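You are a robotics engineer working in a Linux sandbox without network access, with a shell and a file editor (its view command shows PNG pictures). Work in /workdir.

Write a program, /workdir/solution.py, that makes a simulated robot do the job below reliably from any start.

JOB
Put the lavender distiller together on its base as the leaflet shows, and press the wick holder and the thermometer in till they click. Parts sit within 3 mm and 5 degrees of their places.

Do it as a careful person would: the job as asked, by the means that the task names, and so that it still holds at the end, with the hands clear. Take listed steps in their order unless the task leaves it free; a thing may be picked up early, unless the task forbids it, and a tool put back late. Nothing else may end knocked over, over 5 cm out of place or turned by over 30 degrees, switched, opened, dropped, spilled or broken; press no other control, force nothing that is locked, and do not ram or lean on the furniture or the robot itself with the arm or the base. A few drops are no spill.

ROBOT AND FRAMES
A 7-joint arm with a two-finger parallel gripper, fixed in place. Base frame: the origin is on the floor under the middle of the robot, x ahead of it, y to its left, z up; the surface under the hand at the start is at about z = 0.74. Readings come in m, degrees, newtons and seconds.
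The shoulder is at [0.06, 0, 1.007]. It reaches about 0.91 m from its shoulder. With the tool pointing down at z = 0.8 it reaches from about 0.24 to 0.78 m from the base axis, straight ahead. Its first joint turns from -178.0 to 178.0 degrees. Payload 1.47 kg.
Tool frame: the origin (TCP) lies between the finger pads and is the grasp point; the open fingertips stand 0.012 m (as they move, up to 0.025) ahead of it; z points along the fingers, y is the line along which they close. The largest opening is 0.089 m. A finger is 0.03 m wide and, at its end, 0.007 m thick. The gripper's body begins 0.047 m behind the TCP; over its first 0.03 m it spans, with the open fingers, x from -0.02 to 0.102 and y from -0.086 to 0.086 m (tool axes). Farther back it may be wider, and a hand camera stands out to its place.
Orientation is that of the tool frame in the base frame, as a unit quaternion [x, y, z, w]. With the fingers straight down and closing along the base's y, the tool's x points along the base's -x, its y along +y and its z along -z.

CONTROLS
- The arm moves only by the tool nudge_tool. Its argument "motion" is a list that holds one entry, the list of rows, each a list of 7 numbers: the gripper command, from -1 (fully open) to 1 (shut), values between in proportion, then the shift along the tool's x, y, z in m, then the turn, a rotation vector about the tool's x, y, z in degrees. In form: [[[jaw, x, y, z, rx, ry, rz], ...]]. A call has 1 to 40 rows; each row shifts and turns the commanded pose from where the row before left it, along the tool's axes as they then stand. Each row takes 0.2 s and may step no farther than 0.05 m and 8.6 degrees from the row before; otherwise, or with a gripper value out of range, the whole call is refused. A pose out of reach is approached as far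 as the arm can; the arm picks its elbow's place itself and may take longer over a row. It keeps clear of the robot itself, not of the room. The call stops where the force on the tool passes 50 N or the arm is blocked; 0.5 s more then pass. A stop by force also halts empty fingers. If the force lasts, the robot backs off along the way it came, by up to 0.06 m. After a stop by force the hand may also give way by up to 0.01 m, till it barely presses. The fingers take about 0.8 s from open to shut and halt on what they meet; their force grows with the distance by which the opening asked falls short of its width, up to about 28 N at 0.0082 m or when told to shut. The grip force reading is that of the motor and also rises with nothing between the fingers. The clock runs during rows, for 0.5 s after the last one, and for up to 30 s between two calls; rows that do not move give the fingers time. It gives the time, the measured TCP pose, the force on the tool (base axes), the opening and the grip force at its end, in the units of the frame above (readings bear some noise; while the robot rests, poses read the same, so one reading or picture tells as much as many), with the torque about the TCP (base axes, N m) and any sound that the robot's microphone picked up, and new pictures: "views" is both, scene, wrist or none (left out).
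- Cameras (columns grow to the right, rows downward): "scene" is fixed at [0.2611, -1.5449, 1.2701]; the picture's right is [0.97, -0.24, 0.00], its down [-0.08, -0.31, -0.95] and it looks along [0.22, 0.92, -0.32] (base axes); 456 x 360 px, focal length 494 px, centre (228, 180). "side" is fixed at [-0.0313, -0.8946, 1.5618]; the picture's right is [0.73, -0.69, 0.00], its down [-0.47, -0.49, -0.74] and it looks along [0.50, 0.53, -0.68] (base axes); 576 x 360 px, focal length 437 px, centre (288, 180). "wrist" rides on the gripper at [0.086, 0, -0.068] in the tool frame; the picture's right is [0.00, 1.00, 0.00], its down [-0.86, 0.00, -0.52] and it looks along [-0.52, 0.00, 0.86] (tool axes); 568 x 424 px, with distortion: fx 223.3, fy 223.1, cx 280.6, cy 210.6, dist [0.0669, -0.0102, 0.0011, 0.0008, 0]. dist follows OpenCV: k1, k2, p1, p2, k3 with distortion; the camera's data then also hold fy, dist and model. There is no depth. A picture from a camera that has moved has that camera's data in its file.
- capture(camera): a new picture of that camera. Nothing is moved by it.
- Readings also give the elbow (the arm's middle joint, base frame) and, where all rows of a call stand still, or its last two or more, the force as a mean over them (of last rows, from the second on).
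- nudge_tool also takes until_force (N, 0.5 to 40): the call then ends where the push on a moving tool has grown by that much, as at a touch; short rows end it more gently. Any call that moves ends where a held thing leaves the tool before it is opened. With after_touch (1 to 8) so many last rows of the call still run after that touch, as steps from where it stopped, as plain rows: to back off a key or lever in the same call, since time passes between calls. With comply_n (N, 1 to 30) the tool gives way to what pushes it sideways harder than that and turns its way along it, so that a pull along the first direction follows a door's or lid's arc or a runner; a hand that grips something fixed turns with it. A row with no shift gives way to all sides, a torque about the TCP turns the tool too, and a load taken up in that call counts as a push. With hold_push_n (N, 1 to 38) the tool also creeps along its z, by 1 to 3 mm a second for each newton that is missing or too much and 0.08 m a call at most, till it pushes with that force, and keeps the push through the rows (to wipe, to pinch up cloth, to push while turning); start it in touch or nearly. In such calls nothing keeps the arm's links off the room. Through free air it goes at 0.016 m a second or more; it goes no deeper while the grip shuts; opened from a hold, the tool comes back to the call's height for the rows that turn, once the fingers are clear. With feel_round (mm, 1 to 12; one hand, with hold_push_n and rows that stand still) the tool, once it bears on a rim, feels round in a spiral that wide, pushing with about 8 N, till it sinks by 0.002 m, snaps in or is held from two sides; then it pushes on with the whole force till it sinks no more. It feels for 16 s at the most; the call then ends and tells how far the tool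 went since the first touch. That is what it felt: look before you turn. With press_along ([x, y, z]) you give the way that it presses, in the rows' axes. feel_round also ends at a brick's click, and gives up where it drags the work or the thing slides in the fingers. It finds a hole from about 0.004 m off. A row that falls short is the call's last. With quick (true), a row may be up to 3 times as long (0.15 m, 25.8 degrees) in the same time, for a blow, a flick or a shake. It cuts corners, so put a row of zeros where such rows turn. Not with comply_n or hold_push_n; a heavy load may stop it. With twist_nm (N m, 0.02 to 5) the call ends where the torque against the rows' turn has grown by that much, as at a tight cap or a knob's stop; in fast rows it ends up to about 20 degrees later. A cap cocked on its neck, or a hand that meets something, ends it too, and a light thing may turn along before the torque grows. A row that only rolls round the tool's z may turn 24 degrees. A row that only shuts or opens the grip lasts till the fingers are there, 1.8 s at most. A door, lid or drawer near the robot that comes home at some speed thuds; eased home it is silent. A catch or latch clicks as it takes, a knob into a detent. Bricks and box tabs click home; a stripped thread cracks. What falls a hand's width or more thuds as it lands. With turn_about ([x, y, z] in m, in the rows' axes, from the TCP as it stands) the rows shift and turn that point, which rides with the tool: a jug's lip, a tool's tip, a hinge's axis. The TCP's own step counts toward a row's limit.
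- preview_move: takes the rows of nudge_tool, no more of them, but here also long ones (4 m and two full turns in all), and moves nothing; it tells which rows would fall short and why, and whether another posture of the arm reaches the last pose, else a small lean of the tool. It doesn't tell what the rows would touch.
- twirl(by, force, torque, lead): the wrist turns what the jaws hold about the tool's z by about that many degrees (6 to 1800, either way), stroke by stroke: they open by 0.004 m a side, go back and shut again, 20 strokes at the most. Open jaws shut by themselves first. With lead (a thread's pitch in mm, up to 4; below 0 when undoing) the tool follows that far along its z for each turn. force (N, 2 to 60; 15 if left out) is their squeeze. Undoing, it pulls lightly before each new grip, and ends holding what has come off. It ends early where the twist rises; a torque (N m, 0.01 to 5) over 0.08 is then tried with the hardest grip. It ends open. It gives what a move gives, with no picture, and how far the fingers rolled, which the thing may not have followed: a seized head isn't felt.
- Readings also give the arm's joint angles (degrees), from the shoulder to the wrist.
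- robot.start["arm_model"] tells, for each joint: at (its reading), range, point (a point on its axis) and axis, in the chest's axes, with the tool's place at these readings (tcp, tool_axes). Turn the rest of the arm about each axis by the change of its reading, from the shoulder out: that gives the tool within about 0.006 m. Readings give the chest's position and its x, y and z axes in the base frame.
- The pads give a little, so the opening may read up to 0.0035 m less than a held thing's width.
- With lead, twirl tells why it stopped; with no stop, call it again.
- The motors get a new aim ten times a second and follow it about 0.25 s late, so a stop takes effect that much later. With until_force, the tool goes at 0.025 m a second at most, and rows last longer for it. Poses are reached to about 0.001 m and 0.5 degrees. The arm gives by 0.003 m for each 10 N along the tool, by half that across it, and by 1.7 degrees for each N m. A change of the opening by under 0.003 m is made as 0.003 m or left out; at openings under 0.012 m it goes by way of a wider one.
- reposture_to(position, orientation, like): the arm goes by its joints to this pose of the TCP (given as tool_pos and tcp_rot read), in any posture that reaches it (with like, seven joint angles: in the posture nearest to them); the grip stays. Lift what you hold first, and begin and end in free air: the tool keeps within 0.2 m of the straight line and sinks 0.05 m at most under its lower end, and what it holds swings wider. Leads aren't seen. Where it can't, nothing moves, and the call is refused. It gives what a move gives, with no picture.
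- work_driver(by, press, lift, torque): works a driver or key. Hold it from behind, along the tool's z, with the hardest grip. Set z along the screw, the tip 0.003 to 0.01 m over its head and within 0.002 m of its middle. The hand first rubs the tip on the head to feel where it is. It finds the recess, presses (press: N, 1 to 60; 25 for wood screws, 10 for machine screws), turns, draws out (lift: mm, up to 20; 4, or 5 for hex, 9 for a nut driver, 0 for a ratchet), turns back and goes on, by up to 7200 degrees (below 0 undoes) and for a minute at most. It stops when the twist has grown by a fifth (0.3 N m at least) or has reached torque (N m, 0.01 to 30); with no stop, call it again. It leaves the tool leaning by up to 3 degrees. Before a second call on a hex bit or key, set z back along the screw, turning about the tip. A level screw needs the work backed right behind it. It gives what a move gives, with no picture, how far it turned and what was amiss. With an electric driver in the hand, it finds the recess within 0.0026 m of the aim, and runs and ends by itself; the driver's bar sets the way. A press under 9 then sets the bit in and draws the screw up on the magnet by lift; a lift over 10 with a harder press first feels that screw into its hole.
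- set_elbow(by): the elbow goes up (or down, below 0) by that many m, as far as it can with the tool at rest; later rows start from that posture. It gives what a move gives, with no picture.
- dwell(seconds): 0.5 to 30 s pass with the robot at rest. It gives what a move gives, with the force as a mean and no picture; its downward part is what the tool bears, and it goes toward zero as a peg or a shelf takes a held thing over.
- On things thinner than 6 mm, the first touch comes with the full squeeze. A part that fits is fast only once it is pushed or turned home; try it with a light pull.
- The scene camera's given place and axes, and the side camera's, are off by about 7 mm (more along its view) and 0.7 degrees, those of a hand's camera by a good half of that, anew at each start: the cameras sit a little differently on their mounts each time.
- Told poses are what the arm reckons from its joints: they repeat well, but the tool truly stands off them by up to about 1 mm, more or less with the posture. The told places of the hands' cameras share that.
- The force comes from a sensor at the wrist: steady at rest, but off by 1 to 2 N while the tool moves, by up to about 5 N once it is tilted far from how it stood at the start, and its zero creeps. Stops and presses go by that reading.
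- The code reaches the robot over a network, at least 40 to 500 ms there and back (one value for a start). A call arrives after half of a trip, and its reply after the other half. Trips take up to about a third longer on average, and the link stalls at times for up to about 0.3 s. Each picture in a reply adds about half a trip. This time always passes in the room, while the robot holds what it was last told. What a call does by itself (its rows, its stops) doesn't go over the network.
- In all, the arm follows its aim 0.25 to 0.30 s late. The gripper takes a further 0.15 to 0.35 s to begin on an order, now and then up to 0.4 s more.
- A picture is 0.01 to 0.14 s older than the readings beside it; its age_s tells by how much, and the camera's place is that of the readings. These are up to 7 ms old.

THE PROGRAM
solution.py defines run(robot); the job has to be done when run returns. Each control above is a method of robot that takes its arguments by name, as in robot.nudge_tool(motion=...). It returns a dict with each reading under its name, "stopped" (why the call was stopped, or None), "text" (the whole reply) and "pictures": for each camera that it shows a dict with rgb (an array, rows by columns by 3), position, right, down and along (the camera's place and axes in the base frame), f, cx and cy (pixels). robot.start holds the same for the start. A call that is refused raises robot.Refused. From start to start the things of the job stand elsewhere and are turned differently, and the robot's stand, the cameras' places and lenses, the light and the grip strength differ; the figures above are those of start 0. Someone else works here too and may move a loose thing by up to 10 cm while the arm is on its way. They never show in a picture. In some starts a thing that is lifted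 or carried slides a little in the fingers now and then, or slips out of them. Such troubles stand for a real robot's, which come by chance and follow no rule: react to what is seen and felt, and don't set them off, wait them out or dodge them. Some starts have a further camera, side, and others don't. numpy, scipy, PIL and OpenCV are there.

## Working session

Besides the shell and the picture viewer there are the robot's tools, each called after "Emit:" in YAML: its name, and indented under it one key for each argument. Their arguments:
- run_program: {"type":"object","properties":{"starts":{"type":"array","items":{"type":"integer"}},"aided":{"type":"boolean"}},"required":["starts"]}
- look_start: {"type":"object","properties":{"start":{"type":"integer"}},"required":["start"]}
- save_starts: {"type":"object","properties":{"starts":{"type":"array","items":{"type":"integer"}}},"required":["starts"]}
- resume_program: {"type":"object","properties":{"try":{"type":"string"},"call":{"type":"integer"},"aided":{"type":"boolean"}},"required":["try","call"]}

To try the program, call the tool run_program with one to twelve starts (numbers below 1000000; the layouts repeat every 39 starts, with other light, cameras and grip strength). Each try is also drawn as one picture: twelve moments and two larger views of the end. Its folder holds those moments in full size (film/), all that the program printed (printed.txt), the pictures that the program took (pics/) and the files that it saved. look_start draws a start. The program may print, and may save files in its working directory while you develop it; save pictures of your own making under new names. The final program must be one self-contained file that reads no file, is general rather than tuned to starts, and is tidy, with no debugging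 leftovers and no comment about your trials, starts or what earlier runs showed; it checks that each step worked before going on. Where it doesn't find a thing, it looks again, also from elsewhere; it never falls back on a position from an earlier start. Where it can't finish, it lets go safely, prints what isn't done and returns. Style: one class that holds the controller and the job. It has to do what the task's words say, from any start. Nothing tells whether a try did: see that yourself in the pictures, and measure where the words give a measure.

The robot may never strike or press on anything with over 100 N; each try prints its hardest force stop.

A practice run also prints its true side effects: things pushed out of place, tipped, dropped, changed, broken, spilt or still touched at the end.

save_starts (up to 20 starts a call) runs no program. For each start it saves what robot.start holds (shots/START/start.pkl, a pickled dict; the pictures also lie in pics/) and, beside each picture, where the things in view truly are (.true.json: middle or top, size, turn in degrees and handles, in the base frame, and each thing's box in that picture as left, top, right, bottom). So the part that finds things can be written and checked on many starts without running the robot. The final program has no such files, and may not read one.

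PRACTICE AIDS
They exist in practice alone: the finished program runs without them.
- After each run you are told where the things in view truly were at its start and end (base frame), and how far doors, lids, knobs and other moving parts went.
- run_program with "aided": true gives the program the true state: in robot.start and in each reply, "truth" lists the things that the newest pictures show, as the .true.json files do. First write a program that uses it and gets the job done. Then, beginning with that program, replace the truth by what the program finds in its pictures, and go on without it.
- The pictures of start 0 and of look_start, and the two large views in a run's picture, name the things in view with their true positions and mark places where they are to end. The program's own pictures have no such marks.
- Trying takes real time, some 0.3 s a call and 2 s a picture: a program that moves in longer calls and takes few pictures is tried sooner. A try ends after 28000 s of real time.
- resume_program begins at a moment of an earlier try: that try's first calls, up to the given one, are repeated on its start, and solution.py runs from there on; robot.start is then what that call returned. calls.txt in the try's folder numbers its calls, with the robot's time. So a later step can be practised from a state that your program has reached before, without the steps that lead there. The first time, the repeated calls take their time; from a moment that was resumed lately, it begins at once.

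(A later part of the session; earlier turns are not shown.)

```bash
cd /workdir/dev && cat p1_geo.py
```

```text
"""Assembles the lavender distiller on its base, in the order of the leaflet."""

from functools import lru_cache
from itertools import product
from types import SimpleNamespace

import cv2
import numpy as np
from numpy.linalg import inv, norm
from scipy.spatial import ConvexHull, cKDTree
from scipy.spatial.transform import Rotation

MM = 0.001
TABLE = 0.74
OPEN = 0.089
HEADROOM = 0.118
UP = np.array([0.0, 0.0, 1.0])
DOWN = np.diag([-1.0, 1.0, -1.0, 1.0])


# ---------------------------------------------------------------- poses

def unit(v):
    return v / np.maximum(norm(v, axis=-1, keepdims=True), 1e-12)


def pose(position=(0, 0, 0), axes=np.eye(3)):
    T = np.eye(4)
    T[:3, :3], T[:3, 3] = axes, position
    return T


def turn(axis, degrees):
    return pose(axes=Rotation.from_euler(axis, degrees, degrees=True).as_matrix())


def shifted(T, shift):
    T = np.array(T)
    T[..., :3, 3] += shift
    return T


def raised(T, height):
    return shifted(T, np.multiply.outer(height, UP))


def apply(T, points):
    return points @ T[:3, :3].T + T[:3, 3]


def swung(T, pivot, shift, rotvec):
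    """T turned about the point pivot, then shifted."""
    R = Rotation.from_rotvec(rotvec).as_matrix()
    return pose(pivot + shift - R @ pivot, R) @ T


def angle(a, b):
    return np.degrees(np.arctan2(norm(np.cross(a, b)), a @ b))


def heading(v):
    return np.degrees(np.arctan2(v[..., 1], v[..., 0]))


def polar(radius, degrees, z=0.0):
    return np.array([radius * np.cos(np.radians(degrees)), radius * np.sin(np.radians(degrees)), z])


def spaced(a, b, step):
    """Midpoints of equal pieces of at most about step between a and b."""
    n = max(1, round(norm(np.subtract(b, a)) / step))
    return np.add(a, np.multiply.outer((np.arange(n) + 0.5) / n, np.subtract(b, a)))


# ---------------------------------------------------------------- solids (given in mm)

# The shades that each material shows: three tints, relative to the table's, and the spread of each.
SHADES = {
    'table': [(0, 0, 0, .025, .02, .12), (-.03, -.02, -.45, .04, .03, .3)],
    'wood': [(.41, -.19, -.43, .03, .05, .15), (.43, -.36, -.77, .05, .14, .25)],
    'slate': [(.13, .18, -.56, .03, .03, .2), (.06, .15, -1.03, .1, .08, .4)],
    'copper': [(.48, -.25, -.39, .15, .12, .3), (.68, -1.05, -1.25, .2, .22, .25), (.68, -.6, -.6, .12, .18, .3),
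               (1.15, -.55, -1.5, .2, .3, .35)],
    'brass': [(.27, -.33, -.3, .09, .13, .33), (.5, -1.15, -1.12, .16, .28, .25), (.4, -.69, -.35, .06, .18, .3)],
    'iron': [(-.05, -.08, -1.4, .17, .11, .35), (.19, .08, -1, .08, .06, .25)],
    'steel': [(.14, .05, -.33, .05, .035, .3), (.16, .13, .02, .04, .05, .18), (.04, .02, -.35, .04, .03, .3)],
    'white': [(.19, .09, .11, .04, .03, .25)],
    'violet': [(.26, .45, -.35, .06, .12, .3), (.12, .17, -.15, .05, .06, .2)],
    'glass': [(.08, .08, -.05, .03, .04, .15)],
}
MATERIALS = list(SHADES)


def lathe(profile, at=(0, 0, 0), crisp=True):
    """A turned solid. The profile runs from below over the outside to the top: 'material r,z r,z ...'."""
    points, stuff, current = [], [], None
    for word in profile.split():
        if word in MATERIALS:
            current = MATERIALS.index(word)
        else:
            points.append([float(x) * MM for x in word.split(',')])
            stuff.append(current)
    return SimpleNamespace(kind='lathe', points=np.array(points), stuff=np.array(stuff[1:]),
                           frame=pose(np.multiply(at, MM)), crisp=crisp)


def block(material, low, high, lean=0, crisp=True):
    return SimpleNamespace(kind='block', points=np.array([low, high]) * MM,
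                           stuff=np.array([MATERIALS.index(material)]), frame=turn('y', lean), crisp=crisp)


def tube(material, radius, *path):
    """A round bar along a path, kept as a chain of balls."""
    path = np.array(path) * MM
    chain = np.vstack([spaced(a, b, 0.7 * radius * MM) for a, b in zip(path, path[1:])])
    return SimpleNamespace(kind='tube', points=chain, radius=radius * MM,
                           stuff=np.array([MATERIALS.index(material)]), frame=np.eye(4), crisp=True)


def thirds(radius, x=0):
    return [polar(radius, a) + [x, 0, 0] for a in (90, 210, 330)]


def legs(radius, x, low, high):
    return [tube('iron', 3, p + UP * (low + 2), p + UP * high) for p in thirds(radius, x)]


SHAPES = {
    'leaflet': [block('white', (0, -211, 0), (3, 211, 305), lean=30)],
    'base': [block('wood', (-144.5, -74.5, 0), (144.5, 74.5, 15.5)),
             lathe('iron 39.6,64.7 49.7,64.7 49.7,71.7 39.6,71.7 39.6,64.7', (-75, 0, 0)),
             lathe('brass 26.8,15.8 26.8,20.4 23.8,20.4 23.8,15.8', (-75, 0, 0)),
             lathe('brass 23,15.8 23,20.8 19.6,20.8 19.6,15.8', (75, 0, 0)),
             *[lathe('brass 8.4,15.8 8.4,27.8 5.1,27.8 5.1,15.8', p) for p in thirds(43, 75)],
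             *legs(44.7, -75, 16, 65)],
    'rack': [block('slate', (-107.2, -19.8, 0), (107.2, 19.8, 20))],
    'cradle': [block('slate', (-92.8, -15.6, 0), (92.8, 15.6, 6)), block('slate', (-88, -13, 6), (-62, 13, 78)),
               block('slate', (62, -13, 6), (88, 13, 18))],
    'burner': [lathe('brass 0,0 21.6,0 21.6,16 9,20.3 9,28.9 5.8,28.9 5.8,18.5 0,18.5')],
    'flask': [lathe('violet 18,8.5 18,25.4'), lathe('glass 0,0 17.7,0 17.7,30 9,42 9,56 0,56', crisp=False)],
    'wick holder': [lathe('steel 0,0 4.7,0 4.7,8.3 9,8.3 9,17.6 2.9,17.6 2.9,23 0,23')],
    'funnel': [lathe('steel 0,0 4.1,0 4.1,11 8,11 17,24 17,31.2 15.3,31.2 15.3,26 7,14 0,14')],
    'pot': [lathe('copper 0,0 36,0 36,4 48.9,11 56.5,23 55.2,39.5 53,51 41.4,61.6 27.6,69 27.6,73 '
                  'brass 27.6,85 25,85 25,73 copper 19.5,73 19.5,66 0,5')],
    'stand': [lathe('iron 35.8,92 47.6,92 47.6,101.9 35.8,101.9 35.8,92'), *legs(42.8, 0, 0, 93)],
    'sieve': [lathe('steel 0,0 23.8,0 23.8,2.3 5.2,2.3 5.2,21 0,21')],
    'bucket': [lathe('copper 0,0 34.5,0 34.5,5 41.6,5 41.6,77.6 39,77.6 39,5.5 5,5.5 5,0'),
               lathe('brass 41.6,15 42.4,17 41.6,19', crisp=False),
               lathe('brass 41.6,68.5 42.4,70.5 41.6,72.5', crisp=False)],
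    'column': [lathe('brass 15,0 23.3,0 23.3,8.5 27.6,8.5 27.6,12.3 copper 25.5,12.3 25.5,56 28,56 28,59.8 '
                     'brass 28,71.9 25.1,71.9 25.1,59 copper 20.3,59 20.3,12 15,12')],
    'worm': [lathe('copper 0,0 3.5,0 3.5,18 brass 13.2,18 13.2,21.2 0,21.2'),
             lathe('copper 4.4,74 4.4,98 brass 10.3,98 10.3,115 7.9,115 7.9,101 0,101'),
             tube('copper', 3.2, *[polar(23.9, 134 + 36 * (z - 50), z) for z in np.arange(30, 73, 0.25)])],
    'basket': [lathe('violet 0,0 18.3,0 18.3,36.5 steel 23.6,36.5 23.6,38.4 18.9,38.4 violet 5.2,38.4 '
                     'steel 5.2,55.9 0,55.9')],
    'lid': [lathe('brass 11.2,0 37.3,0 37.3,5.5 42.9,5.5 42.9,8.8 16,8.8 16,21.7 11.2,21.7 11.2,0')],
    'helmet': [lathe('brass 0,0 23.2,0 23.2,8.7 27.5,8.7 27.5,12.6 copper 26.2,12.6 34.4,21.2 38.2,27 34.9,40.5 '
                     '25.5,46.8 10.4,53 brass 10.4,69.7 8,69.7 8,56 0,56')],
    'swan neck': [tube('copper', 4.8, (-75, 0, 84), (-74.5, 0, 90), (-70, 0, 97.5), (-63, 0, 101), (-34, 0, 101),
                       (-28, 0, 98), (67, 0, 51.5), (73, 0, 46.5), (75, 0, 40), (75, 0, 35)),
                  lathe('brass 0,60 4.8,60 4.8,84', (-75, 0, 0)), lathe('brass 0,0 4.8,0 4.8,35', (75, 0, 0)),
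                  lathe('brass 0,65.5 6.9,65.5 6.9,90 4.4,90 4.4,79 0,79', (25.5, 0, 0))],
    'thermometer': [lathe('steel 0,0 3.6,0 3.6,10 copper 6.2,10 6.2,16.3 white 6.2,51.5 0,51.5')],
}


def hit(solid, origin, rays):
    """For rays from one origin, in the solid's frame: the parameter of the first hit and its material."""
    with np.errstate(all='ignore'):
        if solid.kind == 'block':
            a, b = (solid.points[:, None] - origin) / rays
            enter, leave = np.minimum(a, b).max(1), np.maximum(a, b).min(1)
            t = np.where((enter <= leave) & (enter > 0), enter, np.inf)[:, None]
        elif solid.kind == 'tube':
            balls, length = solid.points - origin, norm(rays, axis=1)[:, None]
            along = rays @ balls.T / length
            t = (along - np.sqrt(solid.radius ** 2 - (balls ** 2).sum(1) + along ** 2)) / length
            t = np.where(t > 0, t, np.inf).min(1, keepdims=True)
        else:
            (r, z), (dr, dz) = solid.points[:-1].T, np.diff(solid.points, axis=0).T
            dz = np.where(np.abs(dz) < 2e-5, 2e-5, dz)
            r0, r1 = r + dr / dz * (origin[2] - z), dr / dz * rays[:, 2:]
            a = (rays[:, :2] ** 2).sum(1)[:, None] - r1 ** 2
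            b = (rays[:, :2] @ origin[:2])[:, None] - r0 * r1
            root = np.sqrt(b * b - a * (origin[:2] @ origin[:2] - r0 ** 2))
            t = np.full(a.shape, np.inf)
            for s in ((-b - root) / a, (-b + root) / a):
                share = (origin[2] + s * rays[:, 2:] - z) / dz
                t = np.where((share >= 0) & (share <= 1) & (s > 0) & (s < t), s, t)
    return t.min(1), solid.stuff[t.argmin(1)]


def cast(solids, T, origin, rays):
    """First hits of rays on a thing that stands at T, and their materials. Glass counts as far behind all else."""
    first, stuff = np.full(len(rays), np.inf), np.zeros(len(rays), int)
    for solid in solids:
        back = inv(T @ solid.frame)
        t, material = hit(solid, apply(back, origin), rays @ back[:3, :3].T)
        t += 100 * (material == MATERIALS.index('glass'))
        first, stuff = np.minimum(t, first), np.where(t < first, material, stuff)
    return first, stuff


def outline(solid, eye, step):
    """Points, tangents and normals of the creases and contours that a solid shows to the eye."""
    points, pieces = solid.points, []
    if solid.kind == 'tube':
        along = unit(np.gradient(points, axis=0))
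        side = unit(np.cross(along, points - eye))
        pieces = [(points + s * solid.radius * side, along, s * side) for s in (-1, 1)]
    elif solid.kind == 'block':
        for k, axis in enumerate(np.eye(3)):
            for signs in ((-1, -1), (-1, 1), (1, -1), (1, 1)):
                out = np.roll((0, *signs), k)
                start = np.where(out > 0, points[1], points[0])
                line = spaced(start, start + axis * (points[1] - points[0]), 2 * step)
                pieces.append((line, axis + 0 * line, unit(out) + 0 * line))
    else:
        faces = unit(np.diff(points, axis=0)[:, ::-1] * [1, -1])
        distance, bearing = max(norm(eye[:2]), 1e-9), np.arctan2(eye[1], eye[0])
        for k, (r, z) in enumerate(points):
            a, b = max(k - 1, 0), min(k, len(faces) - 1)
            phi = np.linspace(0, 2 * np.pi, int(2 * np.pi * r / step), endpoint=False)
            front = [faces[j, 0] * (distance * np.cos(phi - bearing) - r) + faces[j, 1] * (eye[2] - z) > 0
                     for j in (a, b)]
            crease = a == b or faces[a] @ faces[b] < 0.8 or solid.stuff[a] != solid.stuff[b]
            phi = phi[(front[0] | front[1]) if crease else (front[0] ^ front[1])]
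            radial, out = np.column_stack([np.cos(phi), np.sin(phi), 0 * phi]), unit(faces[a] + faces[b])
            pieces.append((radial * r + UP * z, np.cross(UP, radial), radial * out[0] + UP * out[1]))
        for a, b, (nr, nz) in zip(points, points[1:], faces):
            cosine = (a[0] - nz / nr * (eye[2] - a[1])) / distance if nr > 1e-3 else 1
            if abs(cosine) < 1:
                for sign in (-1, 1):
                    plane = np.array([polar(1, np.degrees(bearing + sign * np.arccos(cosine))), UP])
                    line = spaced(a, b, step) @ plane
                    pieces.append((line, unit(b - a) @ plane + 0 * line, [nr, nz] @ plane + 0 * line))
    return [np.vstack(column) for column in zip(*pieces)]


def skin(solid, step):
    """Points on a solid's surface, in its thing's frame, and their materials."""
    points, pieces = solid.points, []
    if solid.kind == 'tube':
        along = unit(np.gradient(points, axis=0))
        side = unit(np.cross(along, [0.05, 1, 0]))
        ring = [points + solid.radius * (np.cos(a) * side + np.sin(a) * np.cross(along, side))
                for a in np.arange(8) * np.pi / 4]
        pieces = [(np.stack(ring, 1)[::max(1, int(step / solid.radius))].reshape(-1, 3), solid.stuff[0])]
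    elif solid.kind == 'block':
        ticks = [np.linspace(a, b, 2 + int((b - a) / step)) for a, b in points.T]
        grid = np.stack(np.meshgrid(*ticks), -1).reshape(-1, 3)
        pieces = [(grid[((grid == points[0]) | (grid == points[1])).any(1)], solid.stuff[0])]
    else:
        for a, b, stuff in zip(points, points[1:], solid.stuff):
            for r, z in np.linspace(a, b, 2 + int(norm(b - a) / step)):
                phi = np.linspace(0, 2 * np.pi, 1 + int(2 * np.pi * r / step), endpoint=False)
                pieces.append((np.column_stack([r * np.cos(phi), r * np.sin(phi), z + 0 * phi]), stuff))
    return (apply(solid.frame, np.vstack([p for p, _ in pieces])),
            np.concatenate([np.full(len(p), stuff) for p, stuff in pieces]))


@lru_cache(None)
def cloud(name, step=0.003):
    return np.vstack([skin(solid, step)[0] for solid in SHAPES[name]])


@lru_cache(None)
def samples(name):
    """Some points spread at random over the lower part of a thing, and their materials."""
    points, stuff = [np.concatenate(column) for column in zip(*[skin(solid, 0.003) for solid in SHAPES[name]])]
    chosen = np.random.default_rng(0).permutation(np.flatnonzero(points[:, 2] < HEADROOM))[:150]
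    return points[chosen], stuff[chosen]


@lru_cache(None)
def middle(name):
    return (cloud(name).min(0) + cloud(name).max(0)) / 2


@lru_cache(None)
def extent(name):
    return norm(cloud(name) - middle(name), axis=1).max()


@lru_cache(None)
def rests(name):
    """The ways in which a turned part can lie on a flat top, upright first, with its middle over the origin."""
    points = cloud(name)
    section = np.column_stack([norm(points[:, :2], axis=1), points[:, 2]])
    section = np.vstack([section, section * [-1, 1]])
    hull, weight, found = ConvexHull(section), np.array([0, points[:, 2].mean()]), {0: np.eye(4)}
    for (i, j), (nr, nz, _) in zip(hull.simplices, hull.equations):
        edge, tilt = section[j] - section[i], round(np.degrees(np.arctan2(nr, -nz)))
        if 20 < abs(tilt) and (nr > 0 or abs(tilt) == 180) and -0.1 < (weight - section[i]) @ edge / (edge @ edge) < 1.1:
            T = turn('y', abs(tilt))
            found[abs(tilt)] = pose([-apply(T, middle(name))[0], 0, -apply(T, points)[:, 2].min()]) @ T
    return [found[tilt] for tilt in sorted(found)]


# ---------------------------------------------------------------- the hand (tool frame)

def tip(width):
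    """How far the fingertips stand ahead of the TCP at an opening."""
    return np.sqrt(0.055 ** 2 - (width / 2 - 0.009) ** 2) - 0.030


def finger_boxes(inner, outer):
    """Boxes (low and high corner) that the fingers sweep between two openings."""
    front, back, y0, y1 = max(tip(inner), tip(outer)), min(tip(inner), tip(outer)), inner / 2, outer / 2
    right = np.array([[[-0.015, y0, back - 0.018], [0.015, y1 + 0.007, front]],
                      [[-0.015, y0, back - 0.040], [0.015, y1 + 0.012, front - 0.017]],
                      [[-0.016, y0 + 0.002, back - 0.074], [0.016, y1 + 0.036, front - 0.045]]])
    return np.concatenate([right, np.sort(right * [1, -1, 1], axis=1)])


def body_boxes(width):
    side = width / 2 + 0.042
    return np.array([[[-0.021, -side, -0.100], [0.021, side, -0.047]],
                     [[-0.042, -0.052, -0.290], [0.042, 0.052, -0.077]],
                     [[-0.061, -0.022, -0.137], [-0.035, 0.022, -0.095]],
                     [[0.020, -0.025, -0.125], [0.104, 0.025, -0.047]]])


@lru_cache(None)
def hand_points(inner, outer):
    """Points on the hand while its fingers move between two openings."""
    boxes = [(box, 0.006) for box in finger_boxes(inner, outer)] + [(box, 0.012) for box in body_boxes(outer)]
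    return np.vstack([skin(block('iron', *box / MM), spacing)[0] for box, spacing in boxes])


def corners(boxes):
    pick = np.array(np.meshgrid(*[(0, 1)] * 3)).reshape(3, -1).T
    return np.where(pick, boxes[:, None, 1], boxes[:, None, 0])


def box_gap(boxes, points):
    """Least signed distance between any of the boxes and any of the points near them."""
    points = points[((points > boxes[:, 0].min(0) - 0.003) & (points < boxes[:, 1].max(0) + 0.003)).all(1)]
    out = np.abs(points[:, None] - boxes.mean(1)) - (boxes[:, 1] - boxes[:, 0]) / 2
    return (norm(np.maximum(out, 0), axis=2) + np.minimum(out.max(2), 0)).min(initial=0.003)


# ---------------------------------------------------------------- pictures

def project(lens, points):
    """Pixels of points in the camera's frame; far outside the picture for points that it cannot show."""
    depth = np.maximum(points[..., 2], 1e-4)
    x, y = np.clip(points[..., 0] / depth, -1.7, 1.7), np.clip(points[..., 1] / depth, -1.4, 1.4)
    k1, k2, p1, p2, k3 = lens.dist
    r = x * x + y * y
    gain = 1 + r * (k1 + r * (k2 + r * k3))
    return np.stack([lens.f[0] * (x * gain + 2 * p1 * x * y + p2 * (r + 2 * x * x)) + lens.centre[0],
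                     lens.f[1] * (y * gain + p1 * (r + 2 * y * y) + 2 * p2 * x * y) + lens.centre[1]], -1)


def make_lens(picture):
    f, centre = (picture['f'], picture.get('fy', picture['f'])), (picture['cx'], picture['cy'])
    dist = [float(k) for k in picture.get('dist', np.zeros(5))]
    rows, columns = picture['rgb'].shape[:2]
    pixels = np.stack(np.meshgrid(np.arange(columns), np.arange(rows)), -1).astype(float)
    matrix = np.array([[f[0], 0, centre[0]], [0, f[1], centre[1]], [0, 0, 1]])
    flat = cv2.undistortPoints(pixels.reshape(-1, 1, 2), matrix, np.array(dist)).reshape(rows, columns, 2)
    return SimpleNamespace(f=f, centre=centre, dist=dist, size=np.array([columns, rows]),
                           rays=np.dstack([flat, np.ones((rows, columns))]))


def camera_pose(picture):
    axes = np.column_stack([picture['right'], picture['down'], picture['along']])
    return pose(picture['position'], Rotation.from_matrix(axes).as_matrix())


def cover(lens, point_sets, margin):
    """Mask of the pixels that convex bodies cover, each given by points in the camera's frame."""
    mask = np.zeros(lens.size[::-1], np.uint8)
    for points in point_sets:
        if (points[:, 2] > 0.01).any():
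            pixels = project(lens, points[points[:, 2] > 0.01])
            cv2.fillConvexPoly(mask, cv2.convexHull(np.round(pixels).astype(np.int32)), 1)
    return grown(mask, margin)


def pixel_index(lens, pixels):
    """Rows and columns for looking pixels up; those outside the picture fall on its border."""
    cells = np.clip(pixels + 0.5, 0, lens.size - 1).astype(int)
    return cells[..., 1], cells[..., 0]


def tints(rgb):
    """Per pixel: log red over green, log blue over green, and log brightness."""
    logs = np.log(cv2.GaussianBlur(rgb.astype(np.float32), (0, 0), 0.6) + 12)
    return np.dstack([logs[..., 0] - logs[..., 1], logs[..., 2] - logs[..., 1], logs.mean(2)])


def greenish(tint):
    red, blue, light = np.moveaxis(tint, 2, 0)
    return (red < -0.04) & (blue < 0.08) & (red + blue < -0.19) & (light > 4.0)


def beliefs(tint):
    """Per pixel and material: the log of how likely the pixel shows it, kept off zero."""
    tint = tint.reshape(-1, 3)
    density = np.array([np.mean([np.exp(-0.5 * (((tint - shade[:3]) / shade[3:]) ** 2).sum(1)) / shade[3:].prod()
                                 for shade in np.float32(shades)], 0) for shades in SHADES.values()]).T
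    return np.log(density / (density.sum(1, keepdims=True) + 0.5) + 0.03)


def clearance(mask):
    """The distance of each pixel from the nearest one of the mask."""
    return cv2.distanceTransform(np.uint8(~mask), cv2.DIST_L2, 5)


def grown(mask, margin):
    return cv2.dilate(mask.astype(np.uint8), np.ones((2 * margin + 1,) * 2, np.uint8)) > 0


def find_edges(image, pixels, normals, reach):
    """Offset along each normal to the likeliest edge within reach pixels, and a weight for its strength."""
    steps = np.arange(-reach - 1, reach + 1.01, 0.5)
    profile = 0
    for side in (-1, 0, 1):
        at = ((pixels + side * normals[:, ::-1] * [1, -1])[:, None] + steps[:, None] * normals[:, None]).astype('f4')
        profile = profile + cv2.remap(image, at[..., 0], at[..., 1], cv2.INTER_CUBIC,
                                      borderMode=cv2.BORDER_REPLICATE) / 3
    slope, steps = norm(profile[:, 2:] - profile[:, :-2], axis=2), steps[2:-2]
    before, at, after = slope[:, :-2], slope[:, 1:-1], slope[:, 2:]
    merit = ((at >= before) & (at > after)) * np.minimum(at, 3) * np.exp(-0.5 * (steps / (0.6 * reach)) ** 2)
    best = np.arange(len(merit)), merit.argmax(1)
    bend = np.minimum(before[best] - 2 * at[best] + after[best], -1e-6)
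    offset = steps[best[1]] + np.clip(0.25 * (before[best] - after[best]) / bend, -0.5, 0.5)
    return offset, (merit[best] > 0) * np.clip((at[best] - 0.3) / 1.2, 0, 1)
```

```bash
cd /workdir/dev && cat p2_job.py
```

```text
# ---------------------------------------------------------------- the job (mm, in the base's frame)

def step(x, z, entry, *guides, clicks=False):
    """A part's place, how far above it the part first meets another, and the openings that guide it.

    A guide is another part, a point of that part, and the point of this part that belongs over it.
    """
    return SimpleNamespace(place=pose(np.array([x, 0, z]) * MM), entry=entry * MM, clicks=clicks,
                           guides=[(on, np.multiply(at, MM), np.multiply(own, MM)) for on, at, own in guides])


def onto(name, x=0, z=0):
    return name, (x, 0, z), (0, 0, 0)


STEPS = {
    'burner': step(-75, 16, 5, onto('base', x=-75)),
    'flask': step(75, 16, 5, onto('base', x=75)),
    'wick holder': step(-75, 37, 8.5, onto('burner', z=29), clicks=True),
    'funnel': step(75, 60, 11, onto('flask', z=56)),
    'pot': step(-75, 66, 6, onto('base', x=-75)),
    'stand': step(75, 16, 12, onto('base', x=75)),
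    'sieve': step(-75, 138.7, 12, onto('pot', z=85)),
    'bucket': step(75, 112, 5, onto('stand', z=102)),
    'column': step(-75, 142, 9, onto('pot', z=85)),
    'worm': step(75, 99, 18, onto('bucket', z=8)),
    'basket': step(-75, 166, 50, onto('column', z=72)),
    'lid': step(75, 184.3, 30, onto('worm', z=115)),
    'helmet': step(-75, 205.2, 9, onto('column', z=72)),
    'swan neck': step(0, 200.2, 14, ('helmet', (0, 0, 70), (-75, 0, 0)), ('worm', (0, 0, 115), (75, 0, 0))),
    'thermometer': step(25.5, 280, 10, onto('swan neck', x=25.5, z=90), clicks=True),
}
FIXTURES = ('leaflet', 'base', 'rack', 'cradle')
SMALL = ('flask', 'funnel', 'sieve', 'wick holder', 'thermometer')
TINY = ('wick holder',)
IN_HOLDER = {'thermometer': 10 * MM, 'swan neck': 6 * MM}
SYMMETRY = {'stand': 3, 'swan neck': 1, 'base': 1, 'rack': 2, 'cradle': 1, 'leaflet': 1}
TOP_HEAVY = ('worm', 'funnel', 'thermometer', 'swan neck')
TAKING, LEAVING = 0.014, {'swan neck': 0.022}
STRIDES = np.array([40, 40, 45, 45, 60, 60, 100])
FEELING = [polar(r * MM, 360 * k / n + 10 * r) for r, n in ((0, 1), (1.2, 6), (2.4, 9), (3.8, 12)) for k in range(n)]
SPINS = np.array([turn('z', a) for a in range(0, 360, 15)])


@lru_cache(None)
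def stances(name):
    """The poses in which a thing may be found around the origin, in groups that differ by a turn of under 180."""
    ways = [np.eye(4)] if name in FIXTURES else rests(name)
    if name == 'swan neck':
        ways = [np.eye(4)] + [raised(turn('x', side), 6 * MM) for side in (-90, 90)]
    ways, groups = [raised(ways[0], IN_HOLDER.get(name, 0)), *ways[1:]], []
    for T in ways:
        T = shifted(T, -apply(T, middle(name)) * [1, 1, 0])
        span = 360 / SYMMETRY.get(name, 360) if abs(T[2, 2]) > 0.99 else 360
        turns = np.arange(0, span, min(np.degrees(0.008 / extent(name)), 20))
        groups += np.array_split(np.array([turn('z', a) @ T for a in turns]), 1 + (span > 180))
    return groups


def zone(width, low, high, frame=np.eye(4), pitches=(-90, *range(-72, 73, 8), 90), cost=0.0, rolls=False, extra=()):
    """A stretch of a part that the fingers may take: its width, and its ends along the z of its frame.

    A style of holding it is the tool's pitch, and how far aside and how deep the stretch lies between the pads.
    """
    anchor = max((low + high) / 2, high - 9)
    frame = frame @ pose(UP * anchor * MM)
    return SimpleNamespace(width=width * MM, line=(np.arange(low, high, 0.5) - anchor) * MM, cost=cost,
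                           styles=[*product(pitches, (0, -4, 4, -7, 7, -10, 10), (2.5, 4, 6, 9, 12)), *extra],
                           frames=frame @ SPINS if rolls else SPINS @ frame)


def wall(width, low, high, radius):
    return [zone(width, low, high, pose((0, side * radius * MM, 0)), range(-48, 49, 8)) for side in (-1, 1)]


def slantwise(name, slant):
    """A grip right across a lying part, with the fingers closing at a slant to its section."""
    frame = turn('x', slant) @ turn('y', 90)
    points = apply(inv(frame), cloud(name))
    a, b = [points[np.abs(points[:, 1] - end(points[:, 1])) < 0.0002].mean(0) for end in (np.min, np.max)]
    stretch = zone((b - a)[1] / MM, -3, 3, frame @ pose((a + b) / 2 * [1, 1, 0]), range(-24, 25, 12), cost=2)
    stretch.styles = [style for style in stretch.styles if abs(style[1]) < 8]
    return stretch


ZONES = {
    'burner': [zone(18, 21, 29)],
    'flask': [zone(18, 43, 56)],
    'wick holder': [zone(18, 8.3, 17.6, extra=[(68, -2.3, 2.2), (-22, -7.5, 3.8)]),
                    *[slantwise('wick holder', slant) for slant in (-48, -27, 27, 48, 90)]],
    'funnel': [zone(34, 24, 31.2)],
    'pot': [zone(55.2, 70, 85)],
    'stand': wall(16, 92, 102, 40),
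    'sieve': [zone(12, 3, 21)],
    'bucket': wall(6.4, 52, 77.6, 39.2),
    'column': [zone(56, 56, 72)],
    'worm': [zone(20.6, 98, 115), zone(54.2, 32, 62, pitches=[-90, -70, 70, 90])],
    'basket': [zone(12, 39, 56)],
    'lid': [zone(32, 9, 21.7)],
    'helmet': [zone(20.8, 53, 69.7)],
    'swan neck': [zone(9.6, -14, 9, pose((-5 * MM, 0, 86.7 * MM)) @ turn('y', -64), range(-144, 145, 8), rolls=True)],
    'thermometer': [zone(12.4, 22, 51.5)],
}


@lru_cache(None)
def grasps(name):
    """All ways to hold a part. Each has the tool's pose in the part's frame for every spin about the axis."""
    found = []
    for stretch in ZONES[name]:
        fingers = finger_boxes(stretch.width + 0.003, stretch.width + 0.012)
        for pitch, aside, deep in np.multiply(stretch.styles, (1, MM, MM)):
            x, z = aside + stretch.line * np.sin(np.radians(pitch)), deep + stretch.line * np.cos(np.radians(pitch))
            touching = 0.5 * np.count_nonzero((np.abs(x) < 0.014) & (z > 0.0007))
            tools = stretch.frames @ turn('y', -pitch) @ DOWN @ pose((-aside, 0, deep - tip(stretch.width)))
            if touching >= 4 and box_gap(fingers[[0, 1, 3, 4]], apply(inv(tools[0]), cloud(name))) > 0.0009:
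                cost = stretch.cost + 8 / min(touching, 16) + (aside / 0.012) ** 2 + 0.002 / deep
                found.append(SimpleNamespace(cost=cost, tools=tools, width=stretch.width))
    return found


def lean_cost(name, tools, width):
    """The cost of the tools' lean. The fingers have to close level, except on the swan neck's tube."""
    lean = np.degrees(np.arccos(np.clip(-tools[:, 2, 2], -1, 1)))
    level = np.abs(tools[:, 2, 1]) < (0.72 if name == 'swan neck' else 0.14)
    lowest = (tools[:, 2, :3] @ [[-0.015, 0.015], [0, 0], [tip(width)] * 2]).min(1) + tools[:, 2, 3]
    return np.where(level & (lean < 75) & (lowest > TABLE), (lean / 30) ** 2, np.inf)


# ---------------------------------------------------------------- heights above the floor, seen from above

CELL, CORNER, CELLS = 0.002, np.array([-0.4, -1.15]), np.array([760, 1150])
VOXEL = np.array([0.004, 0.004, 0.008])


def cells(points, size=1):
    index = np.clip(((points[..., :2] - CORNER) / (CELL * size)).astype(int), 0, CELLS // size - 1)
    return index[..., 0], index[..., 1]


def disc(radius):
    return cv2.getStructuringElement(cv2.MORPH_ELLIPSE, (2 * radius + 1,) * 2)


def height_maps(points, lowest=TABLE):
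    """The tops of the points, widened by what fingers, hand and arm each have to keep from them."""
    top = np.full(CELLS, lowest, np.float32)
    np.maximum.at(top, cells(points), points[:, 2])
    near = cv2.dilate(top, disc(7))
    return SimpleNamespace(tight=cv2.dilate(top, np.ones((3, 3))), near=near,
                           loose=np.maximum(cv2.dilate(near, disc(6)), TABLE + HEADROOM),
                           arm=cv2.dilate(near, np.ones((41, 41))))


def depth_in(heights, poses, points):
    """For each pose: how far each of the points lies under the heights."""
    world = np.swapaxes(poses[:, :3, :3] @ points.T + poses[:, :3, 3:], 1, 2)
    return heights[cells(world)] - world[..., 2]


def table_top(pictures):
    """The cells, five times as coarse, that the green table covers within the arm's reach."""
    points = np.stack([*np.meshgrid(*map(np.arange, CELLS // 5), indexing='ij'), np.zeros(CELLS // 5)], -1)
    points, votes = (points + 0.5) * 5 * CELL * [1, 1, 0] + [*CORNER, TABLE], 0
    for picture in pictures:
        lens, vote = make_lens(picture), np.where(greenish(tints(picture['rgb'])), 3, -2)
        vote[[0, -1]] = vote[:, [0, -1]] = 0
        votes = votes + vote[pixel_index(lens, project(lens, apply(inv(camera_pose(picture)), points)))]
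    green = cv2.morphologyEx(np.uint8((votes > 0) & (norm(points[..., :2], axis=2) < 1.2)), cv2.MORPH_OPEN, disc(1))
    patches, top = cv2.findContours(green, cv2.RETR_EXTERNAL, cv2.CHAIN_APPROX_SIMPLE)[0], np.zeros_like(green)
    if patches:
        cv2.fillConvexPoly(top, cv2.convexHull(max(patches, key=cv2.contourArea)), 1)
    return top > 0


class Trouble(Exception):
    """A step did not work out, and may be tried again."""


class Lost(Exception):
    """The job cannot go on."""
```

```bash
cd /workdir/dev && cat p3_arm.py p4_see.py
```

```text
class Distiller:
    """Controls the robot and puts the distiller together."""

    def __init__(self, robot):
        self.robot, self.state = robot, dict(robot.start)
        model, chest = self.state['arm_model'], pose(self.state['chest position'], np.array(self.state['chest axes']).T)
        self.zero, self.limits = np.array(model['at']), np.array(model['range'])
        self.pivots, self.axes = apply(chest, np.array(model['point'])), unit(model['axis'] @ chest[:3, :3].T)
        self.flange = chest @ pose(model['tcp'], np.array(model['tool_axes']).T)
        self.lens, self.eye = make_lens(self.state['pictures']['wrist']), np.eye(4)
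        self.mount = inv(self.tool) @ camera_pose(self.state['pictures']['wrist'])
        self.aim, self.opening, self.heard = self.tool, OPEN, ''
        self.at, self.missed, self.examined, self.done = {}, {}, set(), []
        self.load, self.held, self.grasp, self.origin = None, None, None, None
        self.ground, self.table_tint = table_top(self.state['pictures'].values()), np.array([-0.2, -0.13, 5.1])
        self.maps = height_maps(np.zeros((1, 3)), TABLE + 0.26)

    # ------------------------------------------------------------ the arm's model

    def forward(self, postures):
        """Tool poses, joint points and joint axes for rows of joint angles."""
        T, points, axes = np.tile(np.eye(4), (len(postures), 1, 1)), [], []
        for pivot, axis, angles in zip(self.pivots, self.axes, np.radians(postures - self.zero).T):
            points.append(T[:, :3, :3] @ pivot + T[:, :3, 3])
            axes.append(T[:, :3, :3] @ axis)
            R = Rotation.from_rotvec(np.outer(angles, axis)).as_matrix()
            T[:, :3, 3], T[:, :3, :3] = points[-1] - T[:, :3, :3] @ R @ pivot, T[:, :3, :3] @ R
        return T @ self.flange, np.stack(points, 1), np.stack(axes, 1)

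    def inverse(self, tools, seeds=None):
        """Postures for tool poses, elbow up or near the seeds, and which of them the arm can take with ease."""
        if seeds is None:
            bearing = heading(tools[:, :3, 3] - 0.2 * tools[:, :3, 2] - self.pivots[0])
            q = np.tile([0.0, 10, 0, 90, 0, 80, 0], (len(tools), 1))
            q[:, 0], q[:, 6] = bearing, (bearing - heading(tools[:, :3, 1]) + 90) % 360 - 180
        else:
            q = np.array(seeds, float)
        free, busy = [0, 1, 3, 4, 5, 6], np.arange(len(tools))
        for _ in range(24):
            T, points, axes = self.forward(q[busy])
            twist = Rotation.from_matrix(tools[busy, :3, :3] @ np.swapaxes(T[:, :3, :3], 1, 2)).as_rotvec()
            error = np.hstack([tools[busy, :3, 3] - T[:, :3, 3], 0.3 * twist])
            J = np.dstack([np.cross(axes, T[:, None, :3, 3] - points), 0.3 * axes])[:, free]
            change = np.degrees(np.linalg.solve(J @ np.swapaxes(J, 1, 2) + 1e-4 * np.eye(6), J @ error[..., None]))[..., 0]
            q[np.ix_(busy, free)] += change / np.maximum(np.abs(change).max(1, keepdims=True) / 25, 1)
            busy = busy[norm(error, axis=1) > 5e-4]
            if not len(busy):
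                break
        if seeds is None:
            q = (q + 180) % 360 - 180
        good = ((q > self.limits[:, 0] + 10) & (q < self.limits[:, 1] - 10)).all(1) & (q[:, 3] > 46)
        good[busy] = False
        return q, good

    def arm_clear(self, postures):
        """Which postures keep forearm and wrist off the things, and the hand off the arm's own column."""
        tools, points, axes = self.forward(postures)
        balls = points[:, 4, None] - np.linspace(0, 0.34, 8)[:, None] * axes[:, 4, None]
        hand = np.swapaxes(tools[:, :3, :3] @ corners(body_boxes(OPEN)).reshape(-1, 3).T + tools[:, :3, 3:], 1, 2)
        column = norm(np.concatenate([hand, balls[:, :1]], 1)[..., :2] - self.pivots[0, :2], axis=2).min(1)
        return (balls[..., 2] - 0.07 > self.maps.arm[cells(balls)]).all(1) & (column > 0.13)

    # ------------------------------------------------------------ moving

    @property
    def tool(self):
        return pose(self.state['tool_pos'], Rotation.from_quat(self.state['tcp_rot']).as_matrix())

    @property
    def posture(self):
        return np.array(self.state['joint angles'])

    def call(self, control, **arguments):
        """Runs a control and tells whether it ran to its end."""
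        try:
            reply = getattr(self.robot, control)(**arguments)
        except self.robot.Refused as refusal:
            raise Trouble(f'{control} was refused: {refusal}') from refusal
        self.state.update(reply)
        self.heard += str(reply.get('heard', ''))
        if reply['stopped']:
            self.aim = self.tool
        if self.load and self.state['gripper_width'] < max(self.grasp.width - 0.008, 0.001):
            name, self.load = self.load, None
            self.lose(name, self.tool[:3, 3])
            raise Trouble(f'the {name} slipped out of the fingers')
        return not reply['stopped']

    def glide(self, *legs, **options):
        """Moves the tool in straight legs, each a pose and a length of step. Tells whether nothing stopped it."""
        start, rows, jaw = self.aim, [], 1 - 2 * self.opening / OPEN
        for target, stride in legs:
            way, start, self.aim = inv(self.aim) @ target, self.aim, target
            spin = Rotation.from_matrix(way[:3, :3]).as_rotvec(degrees=True)
            n = min(int(max(norm(way[:3, 3]) / stride, norm(spin) / 5)) + 1, 40 // len(legs))
            shifts = Rotation.from_rotvec(np.outer(np.arange(n) / -n, spin), degrees=True).apply(way[:3, 3])
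            rows += [[float(x) for x in (jaw, *shift / n, *spin / n)] for shift in shifts]
        if self.call('nudge_tool', motion=[rows], **options):
            return True
        line = unit((target - start)[:3, 3])
        on_line = shifted(target, line * ((self.tool - target)[:3, 3] @ line))
        if norm((on_line - self.tool)[:3]) < 0.02 and norm((on_line - self.tool)[:3, 3]) < 0.0015:
            self.aim = on_line
        return False

    def set_fingers(self, opening):
        self.opening = min(opening, OPEN)
        self.glide((self.aim, 1))

    def carried(self):
        """Points on the hand and on what it holds, in the tool's frame."""
        hand = hand_points(*[round(self.grasp.width if self.load else self.opening, 3)] * 2)
        return np.vstack([hand, apply(self.held, cloud(self.load, 0.008))]) if self.load else hand

    def update_maps(self, without=None):
        things = [apply(T, cloud(name)) for name, T in self.at.items() if name != without]
        self.maps = height_maps(np.vstack([np.zeros((1, 3))] + things))

    def rise(self):
        """Goes straight up, as far as the arm can, until hand and load are above everything near them."""
        lift = depth_in(self.maps.loose, self.aim[None], self.carried()).max() + 0.012
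        if lift > 0.008:
            self.glide((raised(self.aim, min(lift, 0.02)), 0.005), (raised(self.aim, lift), 0.02))

    def above(self, posture, lift):
        """A posture that holds the tool higher, drawn in toward the robot as far as that takes."""
        tool = self.forward(posture[None])[0][0]
        inward = polar(-1, heading(tool[:3, 3] - self.pivots[0]))
        shifts = np.outer([0, 0.03, 0.06, 0.1, 0.15, 0.22], inward) + UP * lift
        q, good = self.inverse(shifted([tool] * len(shifts), shifts), [posture] * len(shifts))
        return q[good.argmax()] if good.any() else posture

    def route(self, end):
        """Postures that lead to the posture end without coming near anything, or None."""
        start, points = self.posture, self.carried()
        for first, last in sorted(product((0, 0.05, 0.11, 0.18, 0.26), repeat=2), key=sum):
            corners_ = [start, self.above(start, first), self.above(end, last), end]
            path = np.vstack([spaced(a, b, 2.0) for a, b in zip(corners_, corners_[1:])])
            depth = depth_in(self.maps.loose, self.forward(path)[0], points).max(1)
            if (depth <= max(depth[0], depth[-1], -0.005) + 0.003).all() and self.arm_clear(path).all():
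                pieces = [np.linspace(a, b, 1 + int(np.ceil((np.abs(b - a) / STRIDES).max() - 0.02)))[1:]
                          for a, b in zip(corners_, corners_[1:])]
                return np.vstack(pieces)[:-1]
        return None

    def travel(self, target, posture):
        """Takes the tool through free air to a pose."""
        self.rise()
        way = self.route(posture)
        if way is None:
            raise Trouble('there is no free way for the arm')
        for T, q in [*zip(self.forward(way)[0] if len(way) else [], way), (target, posture)]:
            if not self.call('reposture_to', position=T[:3, 3].tolist(), like=q.tolist(),
                             orientation=Rotation.from_matrix(T[:3, :3]).as_quat().tolist()):
                raise Trouble(f'the arm was stopped: {self.state["stopped"]}')
            self.aim = T

    # ------------------------------------------------------------ planning

    def stance(self, name, tools, width, play, load):
        """For tool poses at which a part is taken or left: cost (infinite if unfit), and pose and posture above."""
        hand = hand_points(width, width + play)
        cost, perches, postures = lean_cost(name, tools, width), tools.copy(), np.zeros((len(tools), 7))
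        wrists = tools[:, :3, 3] - 0.247 * tools[:, :3, 2]
        k = np.flatnonzero((cost < np.inf) & (norm(wrists - self.pivots[0], axis=1) < 0.712))
        for points in (hand[::23], hand):
            k = k[depth_in(self.maps.tight, tools[k], points).max(1) < -0.0003]
        fit = np.zeros(len(tools), bool)
        if len(k):
            lift = depth_in(self.maps.loose, tools[k], np.vstack([hand, load])).max(1)
            perches[k] = raised(tools[k], np.maximum(lift + 0.012, 0.03))
            low, fit[k] = self.inverse(tools[k])
            postures[k], good = self.inverse(perches[k], low)
            fit[k] &= good & self.arm_clear(low) & (np.abs(postures[k] - low).max(1) < 50)
            crowded = (depth_in(self.maps.near, tools[k], hand) > -0.004).sum(1)
            strain = (low[:, 6] / 200) ** 2 + (low[:, 4] / 130) ** 2 + np.exp((46 - postures[k, 3]) / 6)
            cost[k] += np.sqrt(crowded) / 15 + strain
        return np.where(fit, cost, np.inf), perches, postures

    def match(self, name, sources, targets):
        """The easiest way to take a part from one of the poses sources to one of the poses targets, or None."""
        period, best, least = 24 // SYMMETRY.get(name, 24), None, np.inf
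        bounds = [g.cost + sum(lean_cost(name, poses[0] @ g.tools, g.width).min() for poses in (sources, targets))
                  for g in grasps(name)]
        for bound, grasp in sorted(zip(bounds, grasps(name)), key=lambda pair: pair[0]):
            if bound >= least - (0.5 if best else 0):
                break
            own, ends = apply(inv(grasp.tools[0]), cloud(name, 0.008)), {}
            sides = [('take', sources, TAKING), ('leave', targets, LEAVING.get(name, 0.006))]
            for side, poses, play in sorted(sides, key=lambda side: len(side[1])):
                tools = (poses[:, None] @ grasp.tools).reshape(-1, 4, 4)
                ends[side] = tools, *self.stance(name, tools, grasp.width, play, own)
                if ends[side][1].min() == np.inf:
                    break
            else:
                tools, costs, perches, postures = ends['take']
                onward = ends['leave'][1].reshape(-1, period).min(0)
                total = grasp.cost + (costs.reshape(-1, period) + onward).ravel()
                k = total.argmin()
                if total[k] < least:
                    least = total[k]
                    best = SimpleNamespace(grasp=grasp, source=sources[k // 24], hold=grasp.tools[k % 24],
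                                           perch=perches[k], posture=postures[k], targets=targets,
                                           sources=sources[total.reshape(-1, 24).min(1) < least + 2])
        return best

    def spots(self, name, rest, turns):
        """Poses for a part in the given rest on free patches of the table."""
        points = np.array([polar(r, a, TABLE) for r in np.arange(0.3, 0.64, 0.02) for a in range(-120, 121, 3)])
        points += self.pivots[0] * [1, 1, 0]
        on_table = clearance(~self.ground)[cells(points, 5)] > 8
        room, chosen = clearance(self.maps.tight > TABLE + 0.002)[cells(points)] * CELL * on_table, []
        needed = 0.035 + norm(apply(rest, cloud(name))[:, :2], axis=1).max()
        for k in np.argsort(-room):
            if room[k] > needed and len(chosen) < 24 and all(norm(points[k] - p) > 0.055 for p in chosen):
                chosen.append(points[k])
        if not chosen:
            raise Trouble('there is no free patch on the table')
        return np.array([pose(p) @ turn('z', 360 * k / turns) @ rest for p in chosen for k in range(turns)])

    def plan(self, name, aside=False):
        """The next move for a part: to its place, else to a free patch from which it can go on, else None."""
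        self.update_maps(without=name)
        here, goal = self.at[name][None], self.goal(name)[None]
        move = None if aside else self.match(name, here, goal)
        if move:
            move.final = True
            return move
        tilt, onward = angle(here[0, :3, 2], UP), [goal]
        if tilt > 30 and name not in TOP_HEAVY:
            onward.append(self.spots(name, np.eye(4), 1))
            move = self.match(name, here, onward[1])
        rest = min(rests(name), key=lambda T: abs(angle(T[:3, 2], UP) - tilt))
        for targets in onward:
            later = None if move else self.match(name, self.spots(name, rest, 12), targets)
            move = move or later and self.match(name, here, later.sources)
        if move:
            move.final = False
        return move

    def goal(self, name):
        """Where a part belongs, given how the parts that take it stand."""
        T, guides = self.at['base'] @ STEPS[name].place, STEPS[name].guides
        pairs = np.array([(apply(self.at[on], at), apply(T, own)) for on, at, own in guides if on in self.at])
        if len(pairs) == 2:
            theirs, ours = heading(pairs[1] - pairs[0])
            T = swung(T, T[:3, 3], 0, UP * np.radians(theirs - ours))
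        return shifted(T, (pairs[:, 0] - pairs[:, 1]).mean(0) * [1, 1, 0]) if len(pairs) else T

    # ------------------------------------------------------------ seeing

    def look(self):
        """Takes a picture with the hand's camera."""
        self.call('capture', camera='wrist')
        picture, width = self.state['pictures']['wrist'], self.state['gripper_width']
        told = camera_pose(picture)
        fingers = apply(inv(told @ self.eye) @ self.tool, corners(finger_boxes(width, width)))
        usable, tint = ~cover(self.lens, fingers, 3) & (self.lens.rays[..., 1] < 0.74), tints(picture['rgb'])
        usable[:3] = usable[:, :3] = usable[:, -3:] = False
        if np.count_nonzero(greenish(tint)) > 5000:
            self.table_tint = np.median(tint[greenish(tint)], axis=0)
        belief = beliefs(np.float32(tint - self.table_tint))
        return SimpleNamespace(picture=picture, told=told, tool=self.tool, usable=usable,
                               belief=belief, ground=belief[:, :2].max(1), telling=usable.ravel(),
                               image=cv2.GaussianBlur(np.sqrt(picture['rgb'].astype(np.float32) + 4), (0, 0), 0.6),
                               load={self.load: self.tool @ self.held} if self.load else {})

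    def in_front(self, name, view, rays):
        """How far along the rays of a view the first known thing other than the named one is met."""
        origin, first = (view.told @ self.eye)[:3, 3], np.full(len(rays), np.inf)
        for other, T in {**self.at, **view.load}.items():
            if other != name:
                near = norm(np.cross(unit(rays), apply(T, middle(other)) - origin), axis=1) < extent(other)
                if near.any():
                    first[near] = np.minimum(first[near], cast(SHAPES[other], T, origin, rays[near])[0])
        return first

    def visible_outline(self, name, T, view):
        """Points and tangents, in a thing's frame, of the edges that a view should show of it."""
        camera, pieces = view.told @ self.eye, []
        spacing = 2.5 * norm(apply(T, middle(name)) - camera[:3, 3]) / self.lens.f[0]
        for solid in SHAPES[name]:
            if solid.crisp:
                points, tangents, normals = outline(solid, apply(inv(T @ solid.frame), camera[:3, 3]), spacing)
                R = solid.frame[:3, :3]
                pieces.append((apply(solid.frame, points), tangents @ R.T, normals @ R.T))
        points, tangents, normals = [np.vstack(column) for column in zip(*pieces)]
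        rays = apply(T, points + 0.0004 * normals) - camera[:3, 3]
        seen = np.flatnonzero(view.usable[pixel_index(self.lens, project(self.lens, rays @ camera[:3, :3]))])
        first = np.minimum(cast(SHAPES[name], T, camera[:3, 3], rays[seen])[0], self.in_front(name, view, rays[seen]))
        return points[seen[first > 0.999]], tangents[seen[first > 0.999]]

    def fit(self, name, start, views, spread, frame=None, reaches=(6, 4, 3, 2, 2), calibrate=False):
        """Fits a thing's outline to the edges in some views. Gives its pose and the share of the outline found.

        spread tells how far it may be off, in mm and degrees, along and about the axes of frame.
        """
        frame = pose(apply(start, middle(name))) if frame is None else frame
        pivot, axes = frame[:3, 3], frame[:3, :3]
        spread = np.r_[spread, np.repeat([4, 0.6] if calibrate else [1e-4, 1e-4], 3)]
        spread = np.r_[spread * np.tile(np.repeat([MM, np.pi / 180], 3), 2), [0.0003] * 3 * len(views)]
        x, T = np.zeros(len(spread)), start
        if calibrate:
            x[6:12] = *self.eye[:3, 3], *Rotation.from_matrix(self.eye[:3, :3]).as_rotvec()
        for round_, reach in enumerate(reaches):
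            if round_ % 2 == 0:
                outlines = [self.visible_outline(name, T, view) for view in views]
            normal, pull, found = np.diag(spread ** -2), -x / spread ** 2, []
            for k, (view, (points, tangents)) in enumerate(zip(views, outlines)):
                if len(points) < 5:
                    continue
                camera = shifted(view.told @ self.eye, x[12 + 3 * k:15 + 3 * k])
                world, R = apply(T, points), camera[:3, :3]
                local = apply(inv(camera), world)
                pixels = project(self.lens, local)
                slopes = (project(self.lens, local[:, None] + 1e-5 * np.eye(3)) - pixels[:, None]) / 1e-5
                across = unit(np.einsum('ni,nij->nj', tangents @ T[:3, :3].T @ R, slopes))[:, ::-1] * [1, -1]
                offset, weight = find_edges(view.image, pixels, across, reach)
                slope = np.einsum('nij,nj->ni', slopes, across)
                J = np.zeros((len(points), len(x)))
                J[:, :12] = np.hstack([slope @ R.T @ axes, np.cross(world - pivot, slope @ R.T) @ axes,
                                       -slope, -np.cross(local, slope)])
                J[:, 12 + 3 * k:15 + 3 * k] = -slope @ R.T
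                found.append(weight * np.exp(-offset ** 2 / 1.5))
                weight = weight / (1 + (offset / (0.3 * reach)) ** 2)
                normal, pull = normal + J.T @ (J * weight[:, None]), pull + J.T @ (weight * offset)
            x += np.linalg.solve(normal, pull)
            T = swung(start, pivot, axes @ x[:3], axes @ x[3:6])
            if calibrate:
                self.eye = pose(x[6:9], Rotation.from_rotvec(x[9:12]).as_matrix())
        return T, np.concatenate(found).mean() if found else 0.0

    def vantage(self, point, distance, bearing, lean):
        """A tool pose and posture from which the camera looks at a point, or None. At bearing 0 it is on the far side."""
        tool = turn('z', heading(point - self.pivots[0]) + bearing) @ turn('y', -lean) @ turn('z', 180) @ DOWN
        camera = tool @ self.mount
        tool[:3, 3] = point - distance * unit(camera[:3, 2] - 0.15 * camera[:3, 1]) - camera[:3, 3]
        tool = raised(tool, max(depth_in(self.maps.loose, tool[None], self.carried()).max() + 0.012, 0))
        postures, good = self.inverse(tool[None])
        return (tool, postures[0]) if good[0] and self.arm_clear(postures)[0] else None

    def views_of(self, point, choices, count):
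        """Up to count views of a point, from those of the choices of distance, bearing and lean that work out."""
        views = []
        for choice in choices:
            place = self.vantage(point, *choice) if len(views) < count else None
            if place and self.route(place[1]) is not None:
                self.travel(*place)
                views.append(self.look())
        return views

    def calibrate(self, survey):
        """Finds how the camera truly sits on the hand, from views of the base from several sides."""
        self.update_maps()
        point, views = apply(self.at['base'], middle('base')), []
        for bearings in ((-110, -80, -50), (0, -20, 20), (110, 80, 50), (155, -155, 130, -130)):
            views += self.views_of(point, product((0.24, 0.3), bearings, (10, -10, 25, -25, 40, -40)), 1)
        views += self.views_of(point, product((0.22, 0.28), (0, 30, -30), (45, 35)), 1)
        self.align(survey + views)
        for name in list(self.at):
            self.refine(name, survey + views, 2)

    def align(self, views):
        """Fits the base and the camera's place on the hand together."""
        self.at['base'] = self.fit('base', self.at['base'], views, (6, 6, 1, 0.05, 0.05, 3),
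                                   reaches=(7, 6, 5, 4, 3, 2, 2), calibrate=True)[0]

    def settle(self, name, T, views, loose):
        """Fits a thing that rests about at T, off by about loose mm, to the views that show it largest."""
        frame, swing = pose(apply(T, middle(name))), np.degrees(loose * MM / extent(name))
        spin = 8 * loose if name == 'worm' else 0.01
        if abs(T[2, 2]) < 0.9:
            frame, spread = frame @ turn('z', heading(T[:3, 2])), (loose, loose, 0.5, spin, 2, swing)
        else:
            spread = (loose, loose, 0.4, 0.3, 0.3, swing if name in SYMMETRY else spin)
        sizes = np.array([self.size_in(name, T, view) for view in views])
        views = [views[k] for k in np.argsort(-sizes)[:5] if sizes[k] > 0]
        reaches = (7, 5, 3, 2, 2) if loose > 1.5 else (3, 2, 2)
        starts = T @ SPINS[::4] if name == 'worm' and loose > 1.5 else [T]
        return max((self.fit(name, start, views, spread, frame, reaches) for start in starts), key=lambda f: f[1])

    def size_in(self, name, T, view):
        """The share of a thing that lies in a view's picture, over its distance."""
        local = apply(inv(view.told @ self.eye) @ T, samples(name)[0])
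        return view.usable[pixel_index(self.lens, project(self.lens, local))].mean() / norm(local.mean(0))

    def refine(self, name, views, loose):
        """Corrects where a thing stands, and tells whether it is there."""
        T, quality = self.settle(name, self.at[name], views, loose)
        self.note('refine', name, self.at[name], T, quality, self.evidence(name, T, views)[1])
        present = quality > 0.25 and self.evidence(name, T, views)[1] > -0.8
        if present:
            self.at[name] = T
        return present

    def check_load(self, view):
        """Measures how the load sits between the fingers, where it may have slid or swung."""
        name, start = self.load, view.tool @ self.held
        pads, spin = view.tool @ pose(UP * (tip(self.grasp.width) - 0.006)), 1.0 if name in SYMMETRY else 0.2
        T, quality = self.fit(name, start, [view], (0.5, 0.2, 0.4, 0.3, 0.4, spin), pads, (3, 2, 2))
        starts = [swung(start, pads[:3, 3], -UP * drop, pads[:3, 1] * np.radians(swing))
                  for drop, swing in product((0, 0.003, 0.006), (0, -7, 7))]
        slid, better = max((self.fit(name, other, [view], (2, 0.3, 2, 0.5, 4, 2 * spin), pads) for other in starts),
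                           key=lambda f: f[1])
        self.note('load', name, self.held, inv(view.tool) @ T, quality, inv(view.tool) @ slid, better)
        T = slid if better > quality + 0.12 else T
        self.held, view.load = inv(view.tool) @ T, {name: T}
```

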